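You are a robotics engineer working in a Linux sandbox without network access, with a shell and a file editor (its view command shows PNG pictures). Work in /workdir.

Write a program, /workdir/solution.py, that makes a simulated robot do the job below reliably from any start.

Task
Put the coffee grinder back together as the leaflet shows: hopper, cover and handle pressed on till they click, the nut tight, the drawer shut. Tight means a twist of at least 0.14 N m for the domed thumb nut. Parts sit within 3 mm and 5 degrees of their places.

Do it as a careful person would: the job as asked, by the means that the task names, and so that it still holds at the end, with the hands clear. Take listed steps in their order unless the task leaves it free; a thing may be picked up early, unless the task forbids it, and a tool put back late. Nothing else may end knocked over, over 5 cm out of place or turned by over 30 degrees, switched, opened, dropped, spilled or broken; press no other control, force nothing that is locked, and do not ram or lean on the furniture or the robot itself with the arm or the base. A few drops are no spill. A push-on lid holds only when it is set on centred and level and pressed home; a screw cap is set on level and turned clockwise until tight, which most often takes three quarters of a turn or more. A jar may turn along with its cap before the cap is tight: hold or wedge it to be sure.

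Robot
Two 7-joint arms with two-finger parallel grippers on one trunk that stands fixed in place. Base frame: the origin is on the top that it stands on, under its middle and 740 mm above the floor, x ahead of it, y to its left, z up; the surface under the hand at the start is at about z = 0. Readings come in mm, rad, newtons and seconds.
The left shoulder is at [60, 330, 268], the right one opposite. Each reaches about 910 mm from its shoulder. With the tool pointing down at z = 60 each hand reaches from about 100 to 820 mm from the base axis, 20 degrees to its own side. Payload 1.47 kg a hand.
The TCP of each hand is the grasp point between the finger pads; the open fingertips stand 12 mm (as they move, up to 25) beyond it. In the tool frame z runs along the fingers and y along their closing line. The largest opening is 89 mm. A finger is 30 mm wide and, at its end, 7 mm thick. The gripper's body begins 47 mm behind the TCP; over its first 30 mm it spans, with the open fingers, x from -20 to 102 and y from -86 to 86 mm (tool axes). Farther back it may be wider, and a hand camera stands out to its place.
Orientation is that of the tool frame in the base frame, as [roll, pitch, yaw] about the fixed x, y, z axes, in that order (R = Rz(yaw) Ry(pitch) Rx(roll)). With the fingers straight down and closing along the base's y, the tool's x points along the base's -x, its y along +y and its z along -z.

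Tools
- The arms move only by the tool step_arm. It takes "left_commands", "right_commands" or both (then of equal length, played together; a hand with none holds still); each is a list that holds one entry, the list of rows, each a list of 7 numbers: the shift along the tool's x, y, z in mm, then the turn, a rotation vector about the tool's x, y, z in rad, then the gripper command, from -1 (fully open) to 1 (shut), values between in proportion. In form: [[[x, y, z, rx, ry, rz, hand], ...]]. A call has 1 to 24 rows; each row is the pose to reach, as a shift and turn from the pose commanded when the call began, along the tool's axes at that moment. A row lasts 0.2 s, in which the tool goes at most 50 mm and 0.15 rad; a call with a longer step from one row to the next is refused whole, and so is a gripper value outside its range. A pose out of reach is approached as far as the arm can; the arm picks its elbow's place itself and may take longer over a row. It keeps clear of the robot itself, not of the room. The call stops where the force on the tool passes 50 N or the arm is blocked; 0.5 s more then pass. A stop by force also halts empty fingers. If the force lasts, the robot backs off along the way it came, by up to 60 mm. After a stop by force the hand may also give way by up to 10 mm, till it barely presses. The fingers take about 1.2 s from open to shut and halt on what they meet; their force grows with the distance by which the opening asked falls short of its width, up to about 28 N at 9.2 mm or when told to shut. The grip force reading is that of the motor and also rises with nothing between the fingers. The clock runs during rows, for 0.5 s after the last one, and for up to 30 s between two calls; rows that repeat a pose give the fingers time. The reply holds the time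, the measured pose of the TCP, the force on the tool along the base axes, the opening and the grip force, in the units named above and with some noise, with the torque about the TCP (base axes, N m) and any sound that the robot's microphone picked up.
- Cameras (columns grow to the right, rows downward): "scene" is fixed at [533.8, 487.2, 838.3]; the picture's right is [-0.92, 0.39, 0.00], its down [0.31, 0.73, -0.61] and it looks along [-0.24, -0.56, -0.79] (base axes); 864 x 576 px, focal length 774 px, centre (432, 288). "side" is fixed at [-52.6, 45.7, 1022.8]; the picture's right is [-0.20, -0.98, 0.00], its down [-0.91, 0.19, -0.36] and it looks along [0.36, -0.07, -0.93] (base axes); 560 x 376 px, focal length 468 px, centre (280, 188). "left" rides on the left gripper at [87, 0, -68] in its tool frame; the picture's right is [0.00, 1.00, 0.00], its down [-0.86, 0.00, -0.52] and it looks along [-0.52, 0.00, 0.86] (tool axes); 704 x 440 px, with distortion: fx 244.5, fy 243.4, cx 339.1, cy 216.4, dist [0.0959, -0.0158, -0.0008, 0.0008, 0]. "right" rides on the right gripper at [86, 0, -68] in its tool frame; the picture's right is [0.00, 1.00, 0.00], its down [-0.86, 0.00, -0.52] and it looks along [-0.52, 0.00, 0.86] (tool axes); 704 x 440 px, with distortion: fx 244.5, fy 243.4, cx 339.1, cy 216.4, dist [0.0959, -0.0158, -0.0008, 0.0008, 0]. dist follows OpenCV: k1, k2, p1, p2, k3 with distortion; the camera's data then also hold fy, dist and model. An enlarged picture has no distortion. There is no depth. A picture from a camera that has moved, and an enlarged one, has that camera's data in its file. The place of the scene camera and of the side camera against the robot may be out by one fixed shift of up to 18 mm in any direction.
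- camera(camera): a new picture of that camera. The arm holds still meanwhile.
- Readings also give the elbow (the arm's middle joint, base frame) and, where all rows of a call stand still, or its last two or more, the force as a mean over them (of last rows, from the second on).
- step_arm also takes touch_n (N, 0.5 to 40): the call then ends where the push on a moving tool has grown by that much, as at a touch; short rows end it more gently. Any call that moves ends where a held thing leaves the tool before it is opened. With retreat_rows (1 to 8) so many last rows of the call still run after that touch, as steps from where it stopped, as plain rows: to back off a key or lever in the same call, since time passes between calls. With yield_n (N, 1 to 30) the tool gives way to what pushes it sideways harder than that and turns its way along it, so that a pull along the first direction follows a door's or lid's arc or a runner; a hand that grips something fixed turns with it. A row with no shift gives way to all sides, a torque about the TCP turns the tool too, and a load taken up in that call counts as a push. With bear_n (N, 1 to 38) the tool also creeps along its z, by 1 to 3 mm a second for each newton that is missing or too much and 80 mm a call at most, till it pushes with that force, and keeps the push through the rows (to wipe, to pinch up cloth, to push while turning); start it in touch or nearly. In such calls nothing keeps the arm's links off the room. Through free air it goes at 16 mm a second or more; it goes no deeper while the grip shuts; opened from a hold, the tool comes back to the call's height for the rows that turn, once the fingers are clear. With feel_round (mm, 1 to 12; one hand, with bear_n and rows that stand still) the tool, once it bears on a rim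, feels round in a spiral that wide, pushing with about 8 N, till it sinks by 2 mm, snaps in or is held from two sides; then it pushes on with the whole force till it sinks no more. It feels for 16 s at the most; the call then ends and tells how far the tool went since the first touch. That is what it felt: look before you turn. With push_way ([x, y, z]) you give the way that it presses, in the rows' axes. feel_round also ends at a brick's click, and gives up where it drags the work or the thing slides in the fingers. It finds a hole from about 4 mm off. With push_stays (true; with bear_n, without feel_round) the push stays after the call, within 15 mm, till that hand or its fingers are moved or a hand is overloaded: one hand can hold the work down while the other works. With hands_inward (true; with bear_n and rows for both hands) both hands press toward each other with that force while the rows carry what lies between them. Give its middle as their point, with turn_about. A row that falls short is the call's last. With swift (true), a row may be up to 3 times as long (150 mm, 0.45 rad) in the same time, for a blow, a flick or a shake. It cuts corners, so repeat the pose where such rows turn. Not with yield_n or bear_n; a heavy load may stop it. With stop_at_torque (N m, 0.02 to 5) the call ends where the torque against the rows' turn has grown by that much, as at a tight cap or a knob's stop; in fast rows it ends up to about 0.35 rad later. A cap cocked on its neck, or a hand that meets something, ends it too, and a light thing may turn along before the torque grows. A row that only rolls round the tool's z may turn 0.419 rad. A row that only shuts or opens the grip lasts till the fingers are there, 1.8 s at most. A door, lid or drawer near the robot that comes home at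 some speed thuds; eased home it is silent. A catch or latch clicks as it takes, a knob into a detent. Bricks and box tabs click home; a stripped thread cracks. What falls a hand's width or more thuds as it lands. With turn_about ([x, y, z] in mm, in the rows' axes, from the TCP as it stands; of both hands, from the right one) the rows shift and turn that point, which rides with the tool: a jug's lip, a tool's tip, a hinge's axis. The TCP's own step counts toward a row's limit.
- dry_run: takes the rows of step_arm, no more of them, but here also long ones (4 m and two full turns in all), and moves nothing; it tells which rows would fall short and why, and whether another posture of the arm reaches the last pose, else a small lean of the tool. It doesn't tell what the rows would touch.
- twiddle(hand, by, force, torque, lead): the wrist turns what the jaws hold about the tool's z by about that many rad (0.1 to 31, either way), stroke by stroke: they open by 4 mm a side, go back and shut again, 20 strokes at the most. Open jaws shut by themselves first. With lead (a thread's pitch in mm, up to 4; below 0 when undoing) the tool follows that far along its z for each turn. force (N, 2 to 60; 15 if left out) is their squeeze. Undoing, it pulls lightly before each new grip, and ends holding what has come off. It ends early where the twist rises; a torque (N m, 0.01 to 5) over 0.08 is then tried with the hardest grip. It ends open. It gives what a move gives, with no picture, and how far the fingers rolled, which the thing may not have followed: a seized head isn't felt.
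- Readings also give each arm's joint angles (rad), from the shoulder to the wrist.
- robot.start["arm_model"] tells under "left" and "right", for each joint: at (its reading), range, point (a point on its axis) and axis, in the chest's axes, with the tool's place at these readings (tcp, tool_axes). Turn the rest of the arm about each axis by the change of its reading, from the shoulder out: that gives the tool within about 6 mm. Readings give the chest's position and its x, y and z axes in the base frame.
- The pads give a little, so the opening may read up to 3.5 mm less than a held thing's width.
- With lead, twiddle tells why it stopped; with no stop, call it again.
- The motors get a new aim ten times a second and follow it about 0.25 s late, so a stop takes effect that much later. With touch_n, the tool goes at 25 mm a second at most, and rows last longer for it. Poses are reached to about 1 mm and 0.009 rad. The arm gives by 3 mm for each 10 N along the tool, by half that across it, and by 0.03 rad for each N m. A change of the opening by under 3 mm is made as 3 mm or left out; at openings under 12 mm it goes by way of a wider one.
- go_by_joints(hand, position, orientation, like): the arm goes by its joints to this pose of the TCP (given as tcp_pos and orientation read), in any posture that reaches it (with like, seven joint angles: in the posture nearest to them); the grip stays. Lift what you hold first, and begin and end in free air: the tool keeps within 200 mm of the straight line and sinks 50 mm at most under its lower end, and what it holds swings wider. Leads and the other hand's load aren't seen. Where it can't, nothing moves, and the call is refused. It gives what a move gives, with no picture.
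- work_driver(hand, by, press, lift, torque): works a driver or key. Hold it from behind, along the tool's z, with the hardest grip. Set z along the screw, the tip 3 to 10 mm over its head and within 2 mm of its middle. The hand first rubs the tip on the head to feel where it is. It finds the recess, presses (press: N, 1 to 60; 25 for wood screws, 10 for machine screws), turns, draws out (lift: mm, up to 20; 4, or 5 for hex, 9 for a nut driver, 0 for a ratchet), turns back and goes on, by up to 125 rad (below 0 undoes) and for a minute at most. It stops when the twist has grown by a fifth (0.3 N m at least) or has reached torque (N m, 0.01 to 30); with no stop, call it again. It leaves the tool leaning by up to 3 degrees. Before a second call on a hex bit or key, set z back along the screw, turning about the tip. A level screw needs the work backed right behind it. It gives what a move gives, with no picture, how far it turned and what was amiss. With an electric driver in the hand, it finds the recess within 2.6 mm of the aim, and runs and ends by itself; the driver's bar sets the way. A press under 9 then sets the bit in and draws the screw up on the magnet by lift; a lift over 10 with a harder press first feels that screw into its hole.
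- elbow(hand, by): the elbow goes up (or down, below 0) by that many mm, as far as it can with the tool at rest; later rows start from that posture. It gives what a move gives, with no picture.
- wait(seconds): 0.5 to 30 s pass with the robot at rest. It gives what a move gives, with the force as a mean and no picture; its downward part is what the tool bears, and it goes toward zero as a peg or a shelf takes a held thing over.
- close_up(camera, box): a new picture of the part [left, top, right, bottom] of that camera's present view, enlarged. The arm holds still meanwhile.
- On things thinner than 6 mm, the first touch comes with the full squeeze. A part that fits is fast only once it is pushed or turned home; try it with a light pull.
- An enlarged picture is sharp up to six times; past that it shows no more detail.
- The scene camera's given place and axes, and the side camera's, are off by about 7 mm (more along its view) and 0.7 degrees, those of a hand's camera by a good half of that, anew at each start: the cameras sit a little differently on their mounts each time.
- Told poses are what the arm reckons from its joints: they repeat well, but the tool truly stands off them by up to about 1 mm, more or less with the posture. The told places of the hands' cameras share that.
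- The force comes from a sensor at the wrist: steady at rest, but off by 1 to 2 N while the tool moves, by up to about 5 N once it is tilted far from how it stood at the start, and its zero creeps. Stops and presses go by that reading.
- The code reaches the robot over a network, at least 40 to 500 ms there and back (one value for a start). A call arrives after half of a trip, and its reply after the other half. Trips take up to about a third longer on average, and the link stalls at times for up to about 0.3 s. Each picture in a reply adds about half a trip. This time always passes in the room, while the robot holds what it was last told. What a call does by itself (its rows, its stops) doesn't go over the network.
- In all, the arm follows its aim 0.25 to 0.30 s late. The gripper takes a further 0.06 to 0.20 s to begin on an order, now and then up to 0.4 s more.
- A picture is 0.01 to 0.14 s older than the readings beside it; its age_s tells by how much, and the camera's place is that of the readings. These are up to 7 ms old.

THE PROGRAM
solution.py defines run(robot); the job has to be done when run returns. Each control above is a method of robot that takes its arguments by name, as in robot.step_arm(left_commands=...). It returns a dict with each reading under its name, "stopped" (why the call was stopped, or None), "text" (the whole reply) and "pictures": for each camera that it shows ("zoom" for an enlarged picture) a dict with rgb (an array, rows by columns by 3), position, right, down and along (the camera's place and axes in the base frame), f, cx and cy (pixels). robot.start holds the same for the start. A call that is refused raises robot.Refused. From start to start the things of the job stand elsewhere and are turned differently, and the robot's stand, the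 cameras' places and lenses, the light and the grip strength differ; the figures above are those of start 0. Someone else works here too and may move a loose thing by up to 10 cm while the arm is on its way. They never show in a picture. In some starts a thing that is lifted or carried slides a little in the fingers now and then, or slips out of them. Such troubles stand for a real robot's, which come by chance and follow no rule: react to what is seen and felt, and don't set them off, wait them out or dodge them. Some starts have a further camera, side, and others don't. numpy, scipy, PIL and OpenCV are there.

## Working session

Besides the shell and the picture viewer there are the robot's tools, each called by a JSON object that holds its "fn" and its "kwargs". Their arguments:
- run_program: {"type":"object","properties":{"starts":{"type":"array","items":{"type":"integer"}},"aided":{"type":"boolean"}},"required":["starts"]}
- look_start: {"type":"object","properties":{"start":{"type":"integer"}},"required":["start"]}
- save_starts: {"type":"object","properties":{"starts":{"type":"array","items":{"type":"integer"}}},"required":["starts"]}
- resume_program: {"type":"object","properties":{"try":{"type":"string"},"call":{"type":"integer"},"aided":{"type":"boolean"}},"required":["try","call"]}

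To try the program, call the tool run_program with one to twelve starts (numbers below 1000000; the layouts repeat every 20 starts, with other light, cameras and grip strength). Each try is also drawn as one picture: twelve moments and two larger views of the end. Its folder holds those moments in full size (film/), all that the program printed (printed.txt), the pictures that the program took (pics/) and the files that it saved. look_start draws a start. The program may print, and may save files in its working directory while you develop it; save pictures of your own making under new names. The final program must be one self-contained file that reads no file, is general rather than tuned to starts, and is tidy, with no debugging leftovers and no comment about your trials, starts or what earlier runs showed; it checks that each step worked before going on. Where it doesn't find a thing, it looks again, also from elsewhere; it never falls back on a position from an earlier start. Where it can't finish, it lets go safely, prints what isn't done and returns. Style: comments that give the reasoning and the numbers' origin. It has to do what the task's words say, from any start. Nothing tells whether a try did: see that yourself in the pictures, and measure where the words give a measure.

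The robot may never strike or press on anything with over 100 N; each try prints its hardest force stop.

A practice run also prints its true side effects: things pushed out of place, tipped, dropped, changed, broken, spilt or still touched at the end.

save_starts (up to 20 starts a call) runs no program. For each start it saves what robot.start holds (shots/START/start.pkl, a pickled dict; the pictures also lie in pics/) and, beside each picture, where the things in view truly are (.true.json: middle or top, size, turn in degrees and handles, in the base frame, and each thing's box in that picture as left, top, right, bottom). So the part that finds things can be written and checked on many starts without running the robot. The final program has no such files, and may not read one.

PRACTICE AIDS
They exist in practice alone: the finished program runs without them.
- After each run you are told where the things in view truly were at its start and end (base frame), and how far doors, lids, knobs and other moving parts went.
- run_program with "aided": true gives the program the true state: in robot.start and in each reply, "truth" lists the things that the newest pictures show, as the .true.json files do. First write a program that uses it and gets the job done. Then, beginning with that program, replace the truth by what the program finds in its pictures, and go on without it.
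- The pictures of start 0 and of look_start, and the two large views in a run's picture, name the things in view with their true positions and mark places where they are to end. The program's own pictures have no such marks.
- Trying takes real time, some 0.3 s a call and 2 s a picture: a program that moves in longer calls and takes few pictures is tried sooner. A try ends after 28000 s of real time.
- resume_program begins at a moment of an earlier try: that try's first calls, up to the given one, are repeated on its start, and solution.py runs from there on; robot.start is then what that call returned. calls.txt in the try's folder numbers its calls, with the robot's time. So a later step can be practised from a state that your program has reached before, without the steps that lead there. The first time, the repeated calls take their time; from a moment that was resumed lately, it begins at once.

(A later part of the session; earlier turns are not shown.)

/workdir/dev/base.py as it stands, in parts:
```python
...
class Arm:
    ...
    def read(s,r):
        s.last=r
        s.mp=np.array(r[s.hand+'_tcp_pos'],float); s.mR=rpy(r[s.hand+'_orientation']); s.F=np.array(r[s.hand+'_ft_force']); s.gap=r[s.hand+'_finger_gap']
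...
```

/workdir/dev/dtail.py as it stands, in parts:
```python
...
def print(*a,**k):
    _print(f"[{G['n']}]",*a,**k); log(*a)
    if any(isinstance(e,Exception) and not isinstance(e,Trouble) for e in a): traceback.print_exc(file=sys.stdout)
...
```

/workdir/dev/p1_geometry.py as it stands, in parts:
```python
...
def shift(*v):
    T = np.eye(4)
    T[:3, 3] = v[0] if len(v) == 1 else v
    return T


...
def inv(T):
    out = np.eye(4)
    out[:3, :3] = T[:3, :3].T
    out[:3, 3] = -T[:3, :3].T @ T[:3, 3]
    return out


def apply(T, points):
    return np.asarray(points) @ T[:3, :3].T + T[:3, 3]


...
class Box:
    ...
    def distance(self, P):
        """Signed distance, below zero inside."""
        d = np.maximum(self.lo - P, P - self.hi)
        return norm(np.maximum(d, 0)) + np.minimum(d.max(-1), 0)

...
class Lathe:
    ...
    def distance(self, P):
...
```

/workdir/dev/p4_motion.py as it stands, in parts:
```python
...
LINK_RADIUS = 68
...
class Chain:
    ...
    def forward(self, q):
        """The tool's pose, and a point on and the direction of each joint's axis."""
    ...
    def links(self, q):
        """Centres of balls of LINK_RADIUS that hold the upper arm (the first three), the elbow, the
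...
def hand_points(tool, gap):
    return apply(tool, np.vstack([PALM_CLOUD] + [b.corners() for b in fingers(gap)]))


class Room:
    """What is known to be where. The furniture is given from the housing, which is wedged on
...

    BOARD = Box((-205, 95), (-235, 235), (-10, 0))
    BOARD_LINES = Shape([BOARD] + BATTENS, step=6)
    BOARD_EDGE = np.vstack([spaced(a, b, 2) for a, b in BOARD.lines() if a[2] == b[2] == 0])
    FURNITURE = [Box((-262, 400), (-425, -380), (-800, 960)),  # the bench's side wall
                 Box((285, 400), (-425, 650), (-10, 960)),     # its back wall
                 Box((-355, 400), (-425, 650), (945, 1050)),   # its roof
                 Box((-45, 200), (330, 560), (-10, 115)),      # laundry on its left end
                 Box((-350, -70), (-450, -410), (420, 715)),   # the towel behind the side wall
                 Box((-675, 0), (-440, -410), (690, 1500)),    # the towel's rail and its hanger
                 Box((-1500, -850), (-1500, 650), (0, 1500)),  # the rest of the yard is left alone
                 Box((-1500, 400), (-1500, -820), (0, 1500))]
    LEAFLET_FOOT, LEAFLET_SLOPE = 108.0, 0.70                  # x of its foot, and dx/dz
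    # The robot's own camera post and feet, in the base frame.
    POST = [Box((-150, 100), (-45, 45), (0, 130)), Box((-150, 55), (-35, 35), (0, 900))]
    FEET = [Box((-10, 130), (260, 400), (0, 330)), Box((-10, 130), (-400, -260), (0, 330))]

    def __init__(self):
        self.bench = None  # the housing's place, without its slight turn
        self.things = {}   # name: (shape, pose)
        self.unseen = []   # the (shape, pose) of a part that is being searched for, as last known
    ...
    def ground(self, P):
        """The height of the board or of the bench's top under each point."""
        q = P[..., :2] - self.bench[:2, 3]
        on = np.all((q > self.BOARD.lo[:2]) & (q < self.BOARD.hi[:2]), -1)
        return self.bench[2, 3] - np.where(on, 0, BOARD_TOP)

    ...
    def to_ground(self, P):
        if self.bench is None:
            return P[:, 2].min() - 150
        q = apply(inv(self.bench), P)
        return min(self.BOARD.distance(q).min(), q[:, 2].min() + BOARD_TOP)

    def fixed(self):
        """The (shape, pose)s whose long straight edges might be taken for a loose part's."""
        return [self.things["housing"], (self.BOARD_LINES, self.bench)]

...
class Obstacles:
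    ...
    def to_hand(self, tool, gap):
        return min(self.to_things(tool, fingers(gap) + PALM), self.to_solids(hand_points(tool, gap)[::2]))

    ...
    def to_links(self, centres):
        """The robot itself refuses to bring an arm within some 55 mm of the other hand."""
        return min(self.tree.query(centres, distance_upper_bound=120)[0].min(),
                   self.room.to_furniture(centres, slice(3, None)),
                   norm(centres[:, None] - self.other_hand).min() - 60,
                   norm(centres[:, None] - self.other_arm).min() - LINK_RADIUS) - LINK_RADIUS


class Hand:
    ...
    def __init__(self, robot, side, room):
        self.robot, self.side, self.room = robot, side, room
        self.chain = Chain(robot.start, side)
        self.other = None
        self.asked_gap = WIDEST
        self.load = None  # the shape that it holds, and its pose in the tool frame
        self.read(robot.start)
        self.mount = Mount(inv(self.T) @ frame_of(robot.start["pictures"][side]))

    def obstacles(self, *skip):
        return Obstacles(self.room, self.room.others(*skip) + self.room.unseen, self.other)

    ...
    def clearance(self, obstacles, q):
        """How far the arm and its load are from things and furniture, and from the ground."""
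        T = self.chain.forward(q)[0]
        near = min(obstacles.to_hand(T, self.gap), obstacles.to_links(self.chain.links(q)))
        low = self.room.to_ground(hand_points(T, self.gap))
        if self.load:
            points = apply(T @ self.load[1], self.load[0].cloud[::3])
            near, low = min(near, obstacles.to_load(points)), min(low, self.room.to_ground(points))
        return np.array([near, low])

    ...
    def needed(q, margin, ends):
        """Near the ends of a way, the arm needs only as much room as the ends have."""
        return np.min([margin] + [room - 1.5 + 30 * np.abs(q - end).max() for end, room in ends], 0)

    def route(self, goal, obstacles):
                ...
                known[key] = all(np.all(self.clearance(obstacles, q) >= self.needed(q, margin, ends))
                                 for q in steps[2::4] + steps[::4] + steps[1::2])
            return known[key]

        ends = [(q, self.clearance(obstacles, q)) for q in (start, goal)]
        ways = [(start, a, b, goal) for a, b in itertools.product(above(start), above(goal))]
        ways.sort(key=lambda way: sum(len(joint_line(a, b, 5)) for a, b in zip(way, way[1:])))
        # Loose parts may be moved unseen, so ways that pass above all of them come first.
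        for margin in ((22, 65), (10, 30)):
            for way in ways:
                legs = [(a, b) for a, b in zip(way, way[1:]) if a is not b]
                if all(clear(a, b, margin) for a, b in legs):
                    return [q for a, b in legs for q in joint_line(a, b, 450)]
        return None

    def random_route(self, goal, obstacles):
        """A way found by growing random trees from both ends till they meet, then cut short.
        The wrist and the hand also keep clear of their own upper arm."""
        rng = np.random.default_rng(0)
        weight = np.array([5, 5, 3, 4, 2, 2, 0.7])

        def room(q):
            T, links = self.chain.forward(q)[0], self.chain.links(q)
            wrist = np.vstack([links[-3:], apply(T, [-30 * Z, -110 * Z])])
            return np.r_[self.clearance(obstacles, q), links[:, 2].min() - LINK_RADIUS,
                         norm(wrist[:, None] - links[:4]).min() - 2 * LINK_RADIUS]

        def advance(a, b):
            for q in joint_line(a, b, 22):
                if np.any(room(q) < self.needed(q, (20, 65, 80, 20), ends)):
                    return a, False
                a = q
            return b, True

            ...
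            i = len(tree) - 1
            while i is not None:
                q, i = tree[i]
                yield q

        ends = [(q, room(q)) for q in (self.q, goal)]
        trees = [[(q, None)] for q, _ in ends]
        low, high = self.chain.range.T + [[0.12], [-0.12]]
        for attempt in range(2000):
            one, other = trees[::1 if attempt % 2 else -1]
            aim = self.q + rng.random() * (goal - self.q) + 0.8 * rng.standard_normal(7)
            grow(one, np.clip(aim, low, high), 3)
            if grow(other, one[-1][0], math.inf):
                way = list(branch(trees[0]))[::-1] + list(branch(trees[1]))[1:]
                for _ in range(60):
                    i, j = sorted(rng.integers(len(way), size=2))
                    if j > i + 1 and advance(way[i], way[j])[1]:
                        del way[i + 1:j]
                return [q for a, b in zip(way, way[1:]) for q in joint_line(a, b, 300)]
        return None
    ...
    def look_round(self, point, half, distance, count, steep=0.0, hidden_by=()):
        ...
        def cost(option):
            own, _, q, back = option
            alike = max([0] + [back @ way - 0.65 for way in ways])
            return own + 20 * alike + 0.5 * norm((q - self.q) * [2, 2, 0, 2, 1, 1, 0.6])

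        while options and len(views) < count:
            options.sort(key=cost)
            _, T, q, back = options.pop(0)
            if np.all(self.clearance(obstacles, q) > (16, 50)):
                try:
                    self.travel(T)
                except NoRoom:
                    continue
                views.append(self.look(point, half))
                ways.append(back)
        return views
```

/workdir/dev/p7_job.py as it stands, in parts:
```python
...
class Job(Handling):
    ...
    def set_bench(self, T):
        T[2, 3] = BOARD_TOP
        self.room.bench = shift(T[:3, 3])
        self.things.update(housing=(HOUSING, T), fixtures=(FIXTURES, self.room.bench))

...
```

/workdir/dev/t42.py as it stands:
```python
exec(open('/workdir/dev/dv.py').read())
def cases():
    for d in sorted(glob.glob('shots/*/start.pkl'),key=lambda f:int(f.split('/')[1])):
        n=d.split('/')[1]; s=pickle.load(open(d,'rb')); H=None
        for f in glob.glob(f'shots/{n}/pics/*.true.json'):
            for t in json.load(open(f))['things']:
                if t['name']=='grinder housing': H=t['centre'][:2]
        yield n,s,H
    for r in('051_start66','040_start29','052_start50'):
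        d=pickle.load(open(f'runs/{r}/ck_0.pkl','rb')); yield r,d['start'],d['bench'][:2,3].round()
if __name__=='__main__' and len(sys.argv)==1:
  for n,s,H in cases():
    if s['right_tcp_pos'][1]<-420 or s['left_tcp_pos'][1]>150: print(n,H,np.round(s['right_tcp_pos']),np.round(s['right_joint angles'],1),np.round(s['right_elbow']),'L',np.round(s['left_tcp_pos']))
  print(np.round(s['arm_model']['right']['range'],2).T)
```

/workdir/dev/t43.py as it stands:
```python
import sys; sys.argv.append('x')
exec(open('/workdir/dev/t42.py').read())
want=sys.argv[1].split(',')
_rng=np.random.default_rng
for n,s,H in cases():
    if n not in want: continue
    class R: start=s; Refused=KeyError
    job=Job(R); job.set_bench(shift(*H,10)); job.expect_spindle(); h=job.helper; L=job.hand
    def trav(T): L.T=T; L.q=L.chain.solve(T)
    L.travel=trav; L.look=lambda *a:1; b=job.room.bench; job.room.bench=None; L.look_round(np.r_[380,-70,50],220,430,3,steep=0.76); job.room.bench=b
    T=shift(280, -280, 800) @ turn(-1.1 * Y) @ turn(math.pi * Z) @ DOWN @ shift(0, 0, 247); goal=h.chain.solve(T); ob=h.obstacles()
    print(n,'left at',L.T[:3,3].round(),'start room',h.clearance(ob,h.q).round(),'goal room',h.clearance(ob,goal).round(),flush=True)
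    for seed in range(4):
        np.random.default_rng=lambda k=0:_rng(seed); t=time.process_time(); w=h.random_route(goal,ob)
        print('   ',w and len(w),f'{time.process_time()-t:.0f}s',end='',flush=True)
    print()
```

View /workdir/v/a.png

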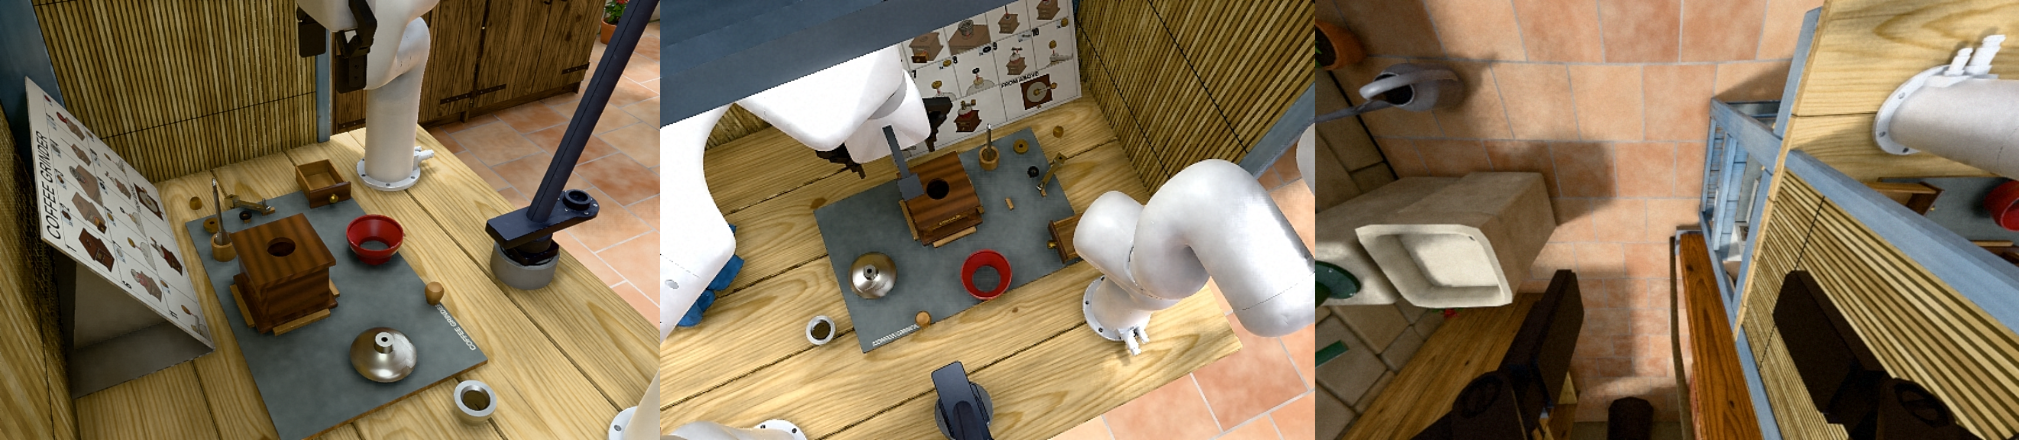

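```bash
cd /workdir; export OMP_NUM_THREADS=1 OPENBLAS_NUM_THREADS=1; cat > dev/t44.py <<'EOF'
import sys; sys.argv.append('x')
exec(open('/workdir/dev/t42.py').read())
for n,s,H in cases():
    if s['right_tcp_pos'][1]>-420: continue
    class R: start=s; Refused=KeyError
    job=Job(R); job.set_bench(shift(*H,10)); h=job.helper
    C=apply(inv(job.room.bench),h.chain.links(h.q)); P=apply(inv(job.room.bench),hand_points(h.T,h.gap))
    print(n,'links',[(round(b.distance(C).min()-68),int(b.distance(C).argmin())) for b in Room.FURNITURE[:1]+Room.FURNITURE[4:]],'hand',[round(b.distance(P).min()) for b in Room.FURNITURE[:1]+Room.FURNITURE[4:]],'post',[round(b.distance(h.chain.links(h.q)).min()-68) for b in Room.POST])
    if n in('1001','9','051_start66'): print(h.chain.links(h.q).round().astype(int).tolist())
    for f in glob.glob(f'shots/{n}/pics/*.true.json'):
        for t in json.load(open(f))['things']:
            if 'towel' in t['name']: print('    towel',t['centre'],t.get('size'))
EOF
python3 dev/t44.py; grep -h -o "towel middle[^%]*%" -r runs/041_start29/* 2>/dev/null | head -2; python3 - <<'EOF'
import json,glob
names={}
for f in glob.glob('/workdir/shots/*/pics/*.true.json'):
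    for t in json.load(open(f))['things']:
        names.setdefault(t['name'],[]).append((f.split('/')[3],f.split('/')[-1][4:9],t['centre']))
for k,v in names.items():
    if not any(w in k for w in('grinder','burr','hopper','crank','nut','collar','washer','drawer')): print(k,len(v),v[:8])
EOF
```

```text
2 links [(33, 15), (8, 15), (101, 14), (219, 3), (187, 12)] hand [15, 23, 210, 538, 207] post [315, 296]
    towel [208.0, -487.0, 585.0] None
    towel [208.0, -487.0, 585.0] None
    towel [208.0, -487.0, 585.0] None
    towel [208.0, -487.0, 585.0] None
5 links [(40, 14), (15, 14), (69, 14), (232, 3), (180, 12)] hand [22, -2, 168, 527, 201] post [320, 300]
    towel [208.0, -487.0, 585.0] None
    towel [208.0, -487.0, 585.0] None
    towel [208.0, -487.0, 585.0] None
    towel [208.0, -487.0, 585.0] None
9 links [(48, 7), (-37, 3), (140, 3), (367, 2), (111, 13)] hand [94, 102, 272, 563, 128] post [335, 287]
[[17, -390, 339], [-14, -432, 390], [-45, -475, 441], [-11, -515, 492], [-42, -565, 430], [-22, -579, 446], [18, -607, 476], [58, -635, 507], [98, -655, 521], [136, -669, 520], [174, -682, 518], [212, -696, 517], [251, -709, 515], [253, -746, 515], [187, -709, 514], [187, -710, 466]]
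    towel [158.0, -537.0, 585.0] None
    towel [158.0, -537.0, 585.0] None
    towel [158.0, -537.0, 585.0] None
    towel [158.0, -537.0, 585.0] None
15 links [(41, 15), (16, 15), (78, 14), (229, 3), (179, 12)] hand [23, 7, 177, 524, 199] post [319, 299]
1001 links [(5, 8), (-70, 9), (2, 9), (380, 4), (126, 14)] hand [118, 89, 192, 444, 108] post [284, 167]
[[47, -305, 367], [38, -288, 437], [29, -270, 508], [52, -308, 566], [-32, -317, 557], [-21, -340, 570], [2, -387, 595], [25, -433, 620], [35, -477, 632], [33, -517, 630], [31, -558, 628], [28, -598, 626], [26, -639, 624], [60, -655, 623], [68, -731, 623], [69, -730, 575]]
1024 links [(33, 14), (69, 15), (132, 14), (356, 2), (473, 14)] hand [15, 74, 227, 718, 455] post [260, 91]
051_start66 links [(99, 0), (19, 7), (106, 7), (287, 4), (11, 15)] hand [231, 221, 351, 455, -8] post [312, 252]
[[4, -355, 350], [-36, -373, 409], [-76, -391, 467], [-61, -443, 517], [-124, -469, 466], [-111, -491, 479], [-87, -537, 504], [-62, -582, 530], [-43, -624, 540], [-31, -662, 534], [-18, -700, 528], [-6, -738, 522], [7, -777, 517], [44, -779, 514], [80, -846, 514], [80, -846, 466]]
040_start29 links [(16, 8), (-72, 9), (27, 9), (364, 4), (126, 15)] hand [118, 90, 223, 446, 108] post [283, 166]
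052_start50 links [(46, 15), (21, 15), (106, 14), (221, 3), (173, 12)] hand [28, 37, 210, 516, 194] post [314, 298]
blue hand towel 44 [('1009', 'side.', [158.0, -537.0, 585.0]), ('1009', 'scene', [158.0, -537.0, 585.0]), ('1009', 'right', [158.0, -537.0, 585.0]), ('1009', 'left.', [158.0, -537.0, 585.0]), ('5', 'side.', [208.0, -487.0, 585.0]), ('5', 'scene', [208.0, -487.0, 585.0]), ('5', 'right', [208.0, -487.0, 585.0]), ('5', 'left.', [208.0, -487.0, 585.0])]
little blue t-shirt 8 [('1024', 'side.', [486.0, 333.0, 35.0]), ('1024', 'scene', [486.0, 333.0, 35.0]), ('1024', 'right', [486.0, 333.0, 35.0]), ('1024', 'left.', [486.0, 333.0, 35.0]), ('12', 'side.', [436.0, 433.0, 35.0]), ('12', 'scene', [436.0, 433.0, 35.0]), ('12', 'right', [436.0, 433.0, 35.0]), ('12', 'left.', [436.0, 433.0, 35.0])]
orange hand towel 4 [('12', 'side.', [502.0, -490.0, 573.0]), ('12', 'scene', [502.0, -490.0, 573.0]), ('12', 'right', [502.0, -490.0, 573.0]), ('12', 'left.', [502.0, -490.0, 573.0])]
```

```bash
cd /workdir; export OMP_NUM_THREADS=1 OPENBLAS_NUM_THREADS=1; python3 - <<'EOF'
p='dev/p4_motion.py'; s=open(p).read()
s=s.replace('''                 Box((-350, -70), (-450, -410), (420, 715)),   # the towel behind the side wall
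                 Box((-675, 0), (-440, -410), (690, 1500)),    # the towel's rail and its hanger
''','''                 Box((-675, 0), (-440, -410), (690, 1500)),    # a rail behind the side wall
''')
s=s.replace('''    LEAFLET_FOOT, LEAFLET_SLOPE = 108.0, 0.70 ''','''    TOWEL = Box((-350, -70), (-450, -410), (420, 715))         # it hangs from that rail
    LEAFLET_FOOT, LEAFLET_SLOPE = 108.0, 0.70 ''')
s=s.replace('''    def fixed(self):''','''    def to_towel(self, P):
        return math.inf if self.bench is None else self.TOWEL.distance(apply(inv(self.bench), P)).min()

    def fixed(self):''')
s=s.replace('''        """How far the arm and its load are from things and furniture, and from the ground."""
        T = self.chain.forward(q)[0]
        near = min(obstacles.to_hand(T, self.gap), obstacles.to_links(self.chain.links(q)))
        low = self.room.to_ground(hand_points(T, self.gap))
''','''        """How far the arm and its load are from things and furniture, from the ground and from the towel.
        That counts apart: an arm that starts out against it still has to keep off what is hard."""
        T, links = self.chain.forward(q)[0], self.chain.links(q)
        near = min(obstacles.to_hand(T, self.gap), obstacles.to_links(links))
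        points = hand_points(T, self.gap)
        low = self.room.to_ground(points)
        soft = min(self.room.to_towel(points[::4]), self.room.to_towel(links) - LINK_RADIUS)
''')
s=s.replace("        return np.array([near, low])","        return np.array([near, low, soft])")
s=s.replace("for margin in ((22, 65), (10, 30)):","for margin in ((22, 65, 20), (10, 30, 10)):")
s=s.replace("self.needed(q, (20, 65, 80, 20), ends)","self.needed(q, (20, 65, 20, 80, 20), ends)")
s=s.replace("self.clearance(obstacles, q) > (16, 50))","self.clearance(obstacles, q) > (16, 50, 16))")
s=s.replace("        rng = np.random.default_rng(0)\n        weight","        rng, weight = self.rng, np.array([5, 5, 3, 4, 2, 2, 0.7])\n        weight")
s=s.replace("\n        weight = np.array([5, 5, 3, 4, 2, 2, 0.7])","")
s=s.replace('''        self.other = None
        self.asked_gap''','''        self.other = None
        self.rng = np.random.default_rng(0)
        self.asked_gap''')
s=s.replace('''        for attempt in range(2000):
            one, other = trees[::1 if attempt % 2 else -1]
            aim = self.q + rng.random() * (goal - self.q) + 0.8 * rng.standard_normal(7)
''','''        for attempt in range(6000):
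            one, other = trees[::1 if attempt % 2 else -1]
            # Aims lie near the straight way, or near the tree itself, which lets it creep out of a corner.
            near = self.q + rng.random() * (goal - self.q) if rng.random() < 0.5 else one[rng.integers(len(one))][0]
            aim = near + 0.8 * rng.standard_normal(7)
''')
open(p,'w').write(s)
p='dev/t43.py'; s=open(p).read()
s=s.replace("np.random.default_rng=lambda k=0:_rng(seed); ","")
open(p,'w').write(s)
EOF
grep -n "rng" dev/p4_motion.py
(timeout 560 python3 dev/t43.py 2,5,9,15 > /tmp/o.txt 2>&1 &) ; timeout 560 python3 dev/t43.py 1001,051_start66,040_start29,052_start50 > /tmp/n.txt 2>&1; sleep 10; cat /tmp/n.txt /tmp/o.txt
```

```text
218:        self.rng = np.random.default_rng(0)
353:        rng, weight = self.rng, np.array([5, 5, 3, 4, 2, 2, 0.7])
388:            near = self.q + rng.random() * (goal - self.q) if rng.random() < 0.5 else one[rng.integers(len(one))][0]
389:            aim = near + 0.8 * rng.standard_normal(7)
394:                    i, j = sorted(rng.integers(len(way), size=2))
1001 left at [ 379. -176.  367.] start room [  2. 364. -70.] goal room [ 30. 656.  90.]
    11 4s    12 5s    9 3s    13 8s
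051_start66 left at [ 380. -177.  366.] start room [ -8. 255.  19.] goal room [ 30. 656.  91.]
    30 18s    26 39s    20 14s    16 16s
040_start29 left at [298.  73. 363.] start room [ 16. 325. -72.] goal room [ 30. 656.  90.]
    19 5s    12 4s    12 5s    10 10s
052_start50 left at [296.  73. 363.] start room [ 28. 299.  21.] goal room [ 30. 656.  76.]
    10 3s    8 4s    10 5s    9 3s
2 left at [ 380. -177.  366.] start room [ 15. 296.   8.] goal room [ 30. 656.  77.]
    9 4s    9 2s    9 5s    11 4s
5 left at [ 382. -176.  366.] start room [ 22. 340.  -2.] goal room [ 30. 656.  77.]
    11 5s    11 5s    15 4s    9 4s
9 left at [ 471. -123.  366.] start room [ 30. 255. -37.] goal room [ 30. 656.  90.]
    17 9s    12 8s    8 18s    10 5s
15 left at [ 380. -178.  367.] start room [ 23. 331.   8.] goal room [ 30. 656.  77.]
    10 5s    10 3s    10 9s    14 3s
```

```bash
cd /workdir; ls dev; wc -l dev/p[1-7]*.py; cat dev/b.sh; cat dev/mockall.sh
```

```text
005_start15.pkl
006_start12.pkl
b.sh
b34.pkl
base.py
cal0.py
dtail.py
dv.py
e1.py
e10.py
e11.py
e12.py
e13.py
e14.py
e15.py
e16.py
e17.py
e18.py
e19.py
e2.py
e3.py
e4.py
e5.py
e6.py
e7.py
e8.py
e9.py
ecommon.py
m13.pkl
meas.py
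mk.sh
mock.py
mockall.sh
mocklib.py
mont.py
old
p1_geometry.py
p2_parts.py
p3_vision.py
p4_motion.py
p4b_search.py
p5_parts.py
p6_handling.py
p7_job.py
sh.sh
t1.py
t10.py
t11.py
t12.py
t13.py
t14.py
t15.py
t16.py
t17.py
t18.py
t19.py
t2.py
t20.py
t21.py
t22.py
t23.py
t24.py
t25.py
t26.py
t27.py
t28.py
t29.py
t3.py
t30.py
t31.py
t32.py
t33.py
t34.py
t35.py
t35o.py
t36.py
t37.py
t38.py
t39.py
t4.py
t40.py
t41.py
t42.py
t43.py
t44.py
t5.py
t6.py
t7.py
t8.py
t9.py
t_pinch.py
x1.py
x2.py
   241 dev/p1_geometry.py
    70 dev/p2_parts.py
   226 dev/p3_vision.py
   496 dev/p4_motion.py
   126 dev/p4b_search.py
   118 dev/p5_parts.py
   441 dev/p6_handling.py
   515 dev/p7_job.py
  2233 total
#!/bin/bash
# b.sh [resume-checkpoint|-] [last step]
cd /workdir; r=${1:--}; [ "$r" = - ] && r=None || r="'$r'"
(cat dev/p[1-7]*.py dev/dtail.py; echo "RESUME=$r; LAST=${2:-99}") > solution.py; python3 -m pyflakes solution.py 2>/dev/null; python3 -c "exec(open('solution.py').read())"
#!/bin/bash
cd /workdir; export OMP_NUM_THREADS=1 OPENBLAS_NUM_THREADS=1
echo "$@" | tr ' ' '\n' | xargs -P2 -I{} sh -c 'python3 dev/mock.py {} > mock/{}.txt 2>&1'
for n in "$@"; do grep -v " ok cpu\|^   pick" mock/$n.txt | cut -c1-220; done
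```

```bash
cd /workdir; cat dev/p1_geometry.py; cat dev/dtail.py
```

```text
import copy
import itertools
import math
import re

import cv2
import numpy as np
from scipy.spatial import cKDTree
from scipy.spatial.transform import Rotation

# ============================================================================
# Poses: 4 x 4 matrices, in mm and rad
# ============================================================================

X, Y, Z = np.eye(3)


def shift(*v):
    T = np.eye(4)
    T[:3, 3] = v[0] if len(v) == 1 else v
    return T


def turn(vector):
    T = np.eye(4)
    T[:3, :3] = cv2.Rodrigues(np.asarray(vector, float))[0]
    return T


def inv(T):
    out = np.eye(4)
    out[:3, :3] = T[:3, :3].T
    out[:3, 3] = -T[:3, :3].T @ T[:3, 3]
    return out


def apply(T, points):
    return np.asarray(points) @ T[:3, :3].T + T[:3, 3]


def rotvec(T):
    return Rotation.from_matrix(T[:3, :3]).as_rotvec()


def norm(v):
    return np.linalg.norm(v, axis=-1)


def about(point, vector):
    """A turn about an axis through a point."""
    return shift(point) @ turn(vector) @ shift(-np.asarray(point, float))


def swing(a, b):
    """The rotation vector of the shortest turn from direction a to b."""
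    axis = np.cross(a, b)
    if norm(axis) < 1e-9:
        return np.zeros(3) if a @ b > 0 else math.pi * np.cross(a, X if abs(a[0]) < 0.9 else Y)
    return axis / norm(axis) * math.atan2(norm(axis), a @ b)


def between(A, B, share):
    T = A @ turn(share * rotvec(inv(A) @ B))
    T[:3, 3] = A[:3, 3] + share * (B[:3, 3] - A[:3, 3])
    return T


def tilt_of(T):
    return math.acos(np.clip(T[2, 2], -1, 1))


def yaw_of(T):
    return math.atan2(T[1, 0], T[0, 0])


def wrap(angle):
    return (angle + math.pi) % (2 * math.pi) - math.pi


def circle(n):
    a = (np.arange(n) + 0.5) * 2 * math.pi / n
    return np.column_stack([np.cos(a), np.sin(a), np.zeros(n)])


def spaced(a, b, step):
    n = max(1, round(float(norm(np.subtract(b, a))) / step))
    return np.add(a, np.outer((np.arange(n) + 0.5) / n, np.subtract(b, a)))


# ============================================================================
# Shapes: unions of boxes and turned solids
# ============================================================================

class Box:
    def __init__(self, x, y, z):
        self.lo, self.hi = np.sort(np.array([x, y, z], float), axis=1).T

    def distance(self, P):
        """Signed distance, below zero inside."""
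        d = np.maximum(self.lo - P, P - self.hi)
        return norm(np.maximum(d, 0)) + np.minimum(d.max(-1), 0)

    def hides(self, P, eye):
        ray = eye - P
        ray = np.where(np.abs(ray) < 1e-9, 1e-9, ray)
        a, b = (self.lo + 0.1 - P) / ray, (self.hi - 0.1 - P) / ray
        return np.maximum(np.minimum(a, b).max(1), 0) < np.minimum(np.maximum(a, b).min(1), 1)

    def corners(self):
        return np.array(list(itertools.product(*zip(self.lo, self.hi))))

    def surface(self, step):
        axes = [np.linspace(a, b, 2 + int((b - a) / step)) for a, b in zip(self.lo, self.hi)]
        P = np.stack(np.meshgrid(*axes), -1).reshape(-1, 3)
        return P[self.distance(P) > -1e-6]

    def lines(self):
        return [(a, b) for a, b in itertools.combinations(self.corners(), 2) if np.sum(a != b) == 1]


class Lathe:
    """A closed (radius, height) outline, counter-clockwise, turned about the z axis of frame."""

    def __init__(self, outline, frame=np.eye(4)):
        self.a = np.array(outline, float)
        self.b = np.roll(self.a, -1, 0)
        along = self.b - self.a
        self.normal = np.column_stack([along[:, 1], -along[:, 0]]) / norm(along)[:, None]
        self.frame, self.back = frame, inv(frame)

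    def distance(self, P):
        P = apply(self.back, P)
        q = np.stack([norm(P[:, :2]), P[:, 2]], -1)[:, None] - self.a
        e = self.b - self.a
        d = norm(q - e * np.clip((q * e).sum(-1) / (e * e).sum(-1), 0, 1)[..., None])
        level = (q[..., 1] >= 0) != (q[..., 1] >= e[:, 1])
        crossed = level & ((e[:, 0] * q[..., 1] - e[:, 1] * q[..., 0]) * e[:, 1] > 0)
        return d[:, self.a[:, 0] + self.b[:, 0] > 0].min(1) * np.where(crossed.sum(1) % 2, -1, 1)

    def hides(self, P, eye):
        """Whether the ray to the eye crosses one of the cones or flat rings of the surface."""
        P = apply(self.back, P)
        D = apply(self.back, eye) - P
        D /= norm(D)[:, None]
        hidden = np.zeros(len(P), bool)
        with np.errstate(all="ignore"):
            for (r0, z0), (r1, z1) in zip(self.a, self.b):
                if z0 == z1:
                    t = (z0 - P[:, 2]) / D[:, 2]
                    r = norm(P[:, :2] + t[:, None] * D[:, :2])
                    hidden |= (t > 0.3) & ((r - r0) * (r - r1) < 0)
                elif r0 + r1 > 0:
                    k = (r1 - r0) / (z1 - z0)
                    r, dr = r0 + k * (P[:, 2] - z0), k * D[:, 2]
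                    a = (D[:, :2] ** 2).sum(1) - dr ** 2
                    b = (P[:, :2] * D[:, :2]).sum(1) - r * dr
                    root = np.sqrt(b * b - a * ((P[:, :2] ** 2).sum(1) - r ** 2))
                    for t in ((-b - root) / a, (-b + root) / a):
                        z = P[:, 2] + t * D[:, 2]
                        hidden |= (t > 0.3) & ((z - z0) * (z - z1) < 0)
        return hidden

    def rings(self, rows, step):
        """Points round the axis for each (radius, height), their outward directions and rows."""
        out = [circle(max(8, round(2 * math.pi * r / step))) for r, _ in rows]
        row = np.repeat(np.arange(len(rows)), [len(c) for c in out])
        out = np.vstack(out)
        return out * rows[row, :1] + rows[row, 1:] * Z, out, row

    def surface(self, step):
        rows = [self.a] + [spaced(a, b, step) for a, b in zip(self.a, self.b) if a[0] + b[0] > 0]
        return apply(self.frame, self.rings(np.vstack(rows), step)[0])

    def edges(self, eye, step):
        """Creases (bends of over 35 degrees) and the outline as seen from the eye."""
        eye = apply(self.back, eye)
        P, out, row = self.rings(self.a, step)
        faces = [((out * n[:, :1] + n[:, 1:] * Z) * (eye - P)).sum(1) > 0
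                 for n in (self.normal[row], self.normal[row - 1])]
        crease = (self.normal[row] * self.normal[row - 1]).sum(1) < 0.82
        keep = (self.a[row, 0] > 0) & ((faces[0] != faces[1]) | (crease & faces[0]))
        points, tangents = [P[keep]], [np.cross(Z, out[keep])]
        for a, b, n in zip(self.a, self.b, self.normal):
            if n[0] > 0.05 and norm(eye[:2]) > 0:
                c = (n[0] * a[0] - n[1] * (eye[2] - a[1])) / (n[0] * norm(eye[:2]))
                for side in (-1, 1) if abs(c) < 1 else ():
                    angle = math.atan2(eye[1], eye[0]) + side * math.acos(c)
                    way = np.array([math.cos(angle), math.sin(angle), 0])
                    p, q = way * a[0] + a[1] * Z, way * b[0] + b[1] * Z
                    points.append(spaced(p, q, step))
                    tangents.append(np.tile((q - p) / norm(q - p), (len(points[-1]), 1)))
        return apply(self.frame, np.vstack(points)), np.vstack(tangents) @ self.frame[:3, :3].T


class Shape:
    """Solids, and further visible lines (marks: polylines). Edges are sampled every step mm."""

    def __init__(self, solids, step=2.0, marks=()):
        self.solids, self.step = solids, step
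        self.lathes = [s for s in solids if isinstance(s, Lathe)]
        points, tangents = [np.zeros((0, 3))], [np.zeros((0, 3))]
        for a, b in [line for s in solids if isinstance(s, Box) for line in s.lines()]:
            P, t = spaced(a, b, step), (b - a) / norm(b - a)
            # A box's edge shows where one or three of the four quarters round it are solid.
            u, v = np.roll(t, 1), np.roll(t, 2)
            solid = sum((self.distance(P + 0.2 * (i * u + j * v)) < 0).astype(int)
                        for i in (-1, 1) for j in (-1, 1))
            points.append(P[solid % 2 == 1])
            tangents.append(np.tile(t, (len(points[-1]), 1)))
        for mark in marks:
            for a, b in zip(np.array(mark[:-1], float), np.array(mark[1:], float)):
                points.append(spaced(a, b, step))
                tangents.append(np.tile((b - a) / norm(b - a), (len(points[-1]), 1)))
        self.points, self.tangents = np.vstack(points), np.vstack(tangents)
        self.cloud = np.vstack([s.surface(max(step, 2.5)) for s in solids])
        self.middle = (self.cloud.min(0) + self.cloud.max(0)) / 2
        self.radius = norm(self.cloud - self.middle).max()

    def distance(self, P):
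        return np.min([s.distance(P) for s in self.solids], 0)

    def hides(self, P, eye):
        return np.any([s.hides(P, eye) for s in self.solids], 0)

    def edges(self, eye):
        """Points and directions of the edges that an eye at this place sees."""
        found = [(self.points, self.tangents)] + [s.edges(eye, self.step) for s in self.lathes]
        P, T = (np.vstack(part) for part in zip(*found))
        sight = (eye - P) / norm(eye - P)[:, None]
        keep = ~self.hides(P, eye) & (np.abs((sight * T).sum(1)) < 0.94)
        return P[keep], T[keep]


def ring_mark(radius, z, n=40):
    points = circle(n) * radius + z * Z
    return np.vstack([points, points[:1]])


def square_mark(half, z):
    return [(half * i, half * j, z) for i, j in ((1, 1), (-1, 1), (-1, -1), (1, -1), (1, 1))]



# ---- dev only
import pickle, time, os, sys, traceback
np.set_printoptions(suppress=True,precision=2,linewidth=200)
def desc(T): return f"{T[:3,3].round(1)} y{math.degrees(yaw_of(T)):.1f} t{math.degrees(tilt_of(T)):.1f}"
BYNAME={n:p.shape for n,p in PARTS.items()}; BYNAME.update(fixtures=FIXTURES,housing=HOUSING,runway=Job.RUNWAY)
NAME={id(s):n for n,s in BYNAME.items()}
TRUE={'grounds drawer':'drawer','burr ring':'ring','burr spindle':'spindle','knurled collar':'collar','fibre washer':'washer','grinder crank':'crank','bean hopper':'hopper','hopper cover':'cover','domed thumb nut':'nut','crank handle':'handle','grinder housing':'housing'}
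def packed(v): return dict(scale=v.scale,jpg=cv2.imencode('.jpg',v.rgb,[1,97])[1],focal=v.focal,centre=v.centre,tool=v.tool,gap=2*(v.fingers[0].lo[1]+2),told=v.mount.told,true=v.mount.true)
def draw(view,items,w=520,gamma=0.75):
    im=np.ascontiguousarray(view.rgb[:,:,::-1]); im=(255*(im/255.)**gamma).astype(np.uint8)
    k=w/im.shape[1]; im=cv2.resize(im,None,fx=k,fy=k,interpolation=cv2.INTER_AREA)
    for n,(shape,T) in enumerate(items):
        P,_=shape.edges(apply(inv(T),view.camera[:3,3])); P=apply(T,P); P=P[view.shows(P)]
        for u in (view.project(P)+0.5)*k-0.5: cv2.circle(im,(int(u[0]*8),int(u[1]*8)),7,[(0,255,0),(255,0,255),(255,255,0)][n%3],-1,cv2.LINE_AA,3)
    return im
G=dict(n=0,t=0,truth={},t0=time.time(),job=None,views=[],show=0)
_print=print
def print(*a,**k):
    _print(f"[{G['n']}]",*a,**k); log(*a)
    if any(isinstance(e,Exception) and not isinstance(e,Trouble) for e in a): traceback.print_exc(file=sys.stdout)
def log(*a):
    with open('log.txt','a') as f: _print(f"[{G['n']} {G['t']:.0f}s]",*a,file=f)
    if a and a[0] in('NOT DONE','FINISHED','TOO SLOW'): _print(*a)
class Proxy:
    def __init__(s,robot,start): s._r=robot; s.start=start; s.Refused=robot.Refused
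    def __getattr__(s,k):
        f=getattr(s._r,k)
        def g(**kw):
            try: r=f(**kw)
            except s.Refused as e: log('REFUSED',k,str(e)[:200]); raise
            G['n']+=1; G['t']=r.get('time',G['t']); G.setdefault('s0',G['t']); real=time.time()-G['t0']
            if real>5400 or (real>900 and real>3.5*(G['t']-G['s0'])): log('TOO SLOW',real); raise SystemExit
            for t in r.get('truth') or []:
                if t['name'] in TRUE: G['truth'][TRUE[t['name']]]=(G['n'],t)
            if r.get('heard'): log('HEARD',r['heard'])
            if r.get('stopped') and 'as much as was asked' not in r['stopped']: log('STOP',k,r['stopped'][:160])
            if k=='twiddle': log('twiddle',r.get('fingers rolled'),r.get('strokes'),r['left_tcp_pos'],r['left_ft_force'],r['left_torque'],r['left_finger_gap'],r['left_joint angles'][6],'R',r['right_ft_force'],'')
            if k=='twiddle': peek(s)
            return r
        return g
def peek(robot):
    if 'truth' in robot.start or G['truth']:
        robot.camera(camera='scene'); log('  peek',' | '.join(n+' '+tr(n)[5:] for n in('housing','hopper','cover','spindle','crank','nut','handle')))
def tr(name):
    if name in G['truth'] and G['truth'][name][0]>G['n']-12:
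        t=G['truth'][name][1]; return f"TRUE {t['centre']} y{t.get('yaw')} t{t.get('tilt',0)}"
    return ''
_fit=fit
def fit(shape,T,views,freedom,reach,others=(),finest=3.0):
    M=_fit(shape,T,views,freedom,reach,others,finest); T2,s=M.pose,M.support; who=sys._getframe(1).f_code.co_name
    if who=='fit_freely': who=sys._getframe(2).f_code.co_name
    if who not in('matches','<genexpr>'):
        n=NAME[id(shape)]; d=apply(T2,shape.middle)-apply(T,shape.middle)
        log(' fit',who,n,f'{s:.2f} e{M.evidence:.0f}',apply(T2,shape.middle).round(1),f'y{math.degrees(yaw_of(T2)):.1f} t{math.degrees(tilt_of(T2)):.1f}','moved',d.round(1),f'{math.degrees(norm(rotvec(inv(T)@T2))):.1f}deg',tr(n))
        if views and (who!='calibrate' or reach==14) and who!='levelled':
            G['show']+=1; cv2.imwrite(f"show_{G['n']:04d}_{G['show']:03d}_{n}.jpg",np.hstack([draw(v,[(shape,T2)]) for v in views[:3]]))
            pickle.dump(dict(views=[packed(v) for v in views],name=n,T=T,T2=T2,freedom=freedom,reach=reach,others=[(NAME[id(s)],P) for s,P in others],bench=G['job'].room.bench),open(f"show_{G['n']:04d}_{G['show']:03d}_{n}.pkl",'wb'))
    return M
def hook(cls,name,before=None,after=None):
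    f=getattr(cls,name)
    def g(self,*a,**k):
        if before: before(self,*a,**k)
        r=f(self,*a,**k)
        if after: after(self,r,*a,**k)
        return r
    setattr(cls,name,g)
hook(Handling,'matches',after=lambda s,r,sv,n,th: log(' matches',n,th,' '.join(f'({m.support:.2f} e{m.evidence:.0f} {apply(m.pose,PARTS[n].shape.middle).round()} t{math.degrees(tilt_of(m.pose)):.0f})' for m in r[:3])))
hook(Handling,'survey',after=lambda s,r,c: pickle.dump(dict(views=[packed(v) for v in r.views],centres=c,others={n:P for n,(_,P) in s.things.items()},bench=s.room.bench),open(f"survey_{G['n']:04d}.pkl",'wb')))
hook(Handling,'pick',before=lambda s,n,g: log('pick',n,f'lean {g.lean:.2f} cost {g.cost:.1f} gap {g.gap:.0f} w {g.width}',g.pose[:3,3]),after=lambda s,r,n,g: log(' gap',s.hand.gap))
hook(Handling,'put_down',before=lambda s,g: log('put_down',desc(g)))
hook(Handling,'check_load',after=lambda s,r: log(' load',desc(s.held[1].pose@s.hand.load[1]),s.hand.gap,tr(s.held[0])))
hook(Handling,'feed',after=lambda s,r,a,b,*x,**k: log(' fed',s.held[0],((s.hand.T@s.hand.load[1])[:3,3]-b[:3,3]).round(1)))
hook(Hand,'random_route',after=lambda s,r,*a: log(' random route',s.side,r and len(r)))
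hook(Hand,'resting_force',after=lambda s,r: log('  force',s.T[:3,3].round(1),r))
hook(Hand,'line',after=lambda s,r,*a,**k: k.get('rest')==2 and log('  push',s.T[:3,3].round(1),s.force))
hook(Job,'calibrate',after=lambda s,r: log('mount',desc(inv(s.hand.mount.told)@s.hand.mount.true)))
hook(Job,'see_spindle',after=lambda s,r: log('spindle tip',s.spindle_tip()-s.on_axis(205.3),desc(s.pose('spindle')),tr('spindle')))
hook(Job,'free_crank',after=lambda s,r: peek(s.robot))
hook(Job,'press',after=lambda s,r,*a,**k: peek(s.robot))
hook(Job,'aim_crank',after=lambda s,r,*a: peek(s.robot))
hook(Job,'pinch_handle',after=lambda s,r,*a: peek(s.robot))
hook(Hand,'set_gap',after=lambda s,r,g,give_way=None: give_way and log('  pinch',g,s.gap,s.T[:3,3].round(1),s.T[:3,1],s.force,s.robot.wait(seconds=0.5)['left_grip_force']))
def save(job,tag):
    job.robot.wait(seconds=0.5); h=job.hand
    pickle.dump(dict(start=job.robot.start,call=G['n'],things={n:(NAME[id(s)],T) for n,(s,T) in job.things.items()},bench=job.room.bench,true=h.mount.true,asked=(h.asked_gap,job.helper.asked_gap),
        extra={k:v for k,v in job.__dict__.items() if k in('last_seen','handle_clicked','seated')},clicks=job.room.clicks),open(f'ck_{tag}.pkl','wb'))
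    log('CHECKPOINT',tag,f"real {time.time()-G['t0']:.0f} cpu {time.process_time():.0f}")
def restore(robot,path):
    d=pickle.load(open('/workdir/runs/'+path,'rb')); G['n']=d['call']
    job=Job(Proxy(robot,d['start'])); h=job.hand; h.read(robot.start); job.helper.read(robot.start)
    job.things.update({n:(BYNAME[s],T) for n,(s,T) in d['things'].items()}); job.room.bench=d['bench']
    h.mount.true=d['true']; h.asked_gap,job.helper.asked_gap=d['asked']; job.__dict__.update(d['extra']); job.seated=set(d['extra'].get('seated') or d['extra'].get('built_in',set())|{'spindle'}); job.room.clicks=d.get('clicks',len(d['extra'].get('clicked',())))
    return job
def run(robot):
    job=G['job']=restore(robot,RESUME) if RESUME else Job(Proxy(robot,robot.start))
    first=int(RESUME.split('ck_')[1][:-4])+1 if RESUME else 0
    for i,(name,step) in enumerate(job.steps()):
        if first<=i<=LAST:
            log('=====',name)
            if not job.attempt(step): log('NOT DONE',name); return
            save(job,i)
    log('FINISHED')
```

```bash
cd /workdir; dev/b.sh -; dev/mockall.sh 10 9
```

```text
=== layout 10 [420. -55.] missing set() right [400.1, -353.4, 289.1]
   rows beyond my IK limits right 9 9 line <module> [-0.94 -0.64  0.67  2.29  0.38  1.39  2.7 ]
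   random route right 3 0s park
   put down [320. 105.  10.] yaw 120.00 tilt 0.00
   put down [180.  85.   0.] yaw 30.00 tilt 0.00
   put down [ 245.2 -215.    10. ] yaw 0.00 tilt 0.00
=== layout 9 [ 370. -105.] missing set() right [186.8, -711.0, 267.5]
   put down [250.  55.  10.] yaw -120.00 tilt 0.00
   put down [372.6   85.14  10.  ] yaw -60.00 tilt 0.00
   rows beyond my IK limits right 1 1 hold_crank fit_nut [ 0.94 -0.8  -1.51  1.68  2.33 -1.53 -0.51]
   rows beyond my IK limits right 2 2 hold_crank fit_nut [ 0.94 -0.8  -1.51  1.68  2.33 -1.53 -0.51]
   random route right 10 8s hold_crank
   random route left 3 3s pinch_handle
   random route left 3 1s look_round
   random route left 4 0s finish
```

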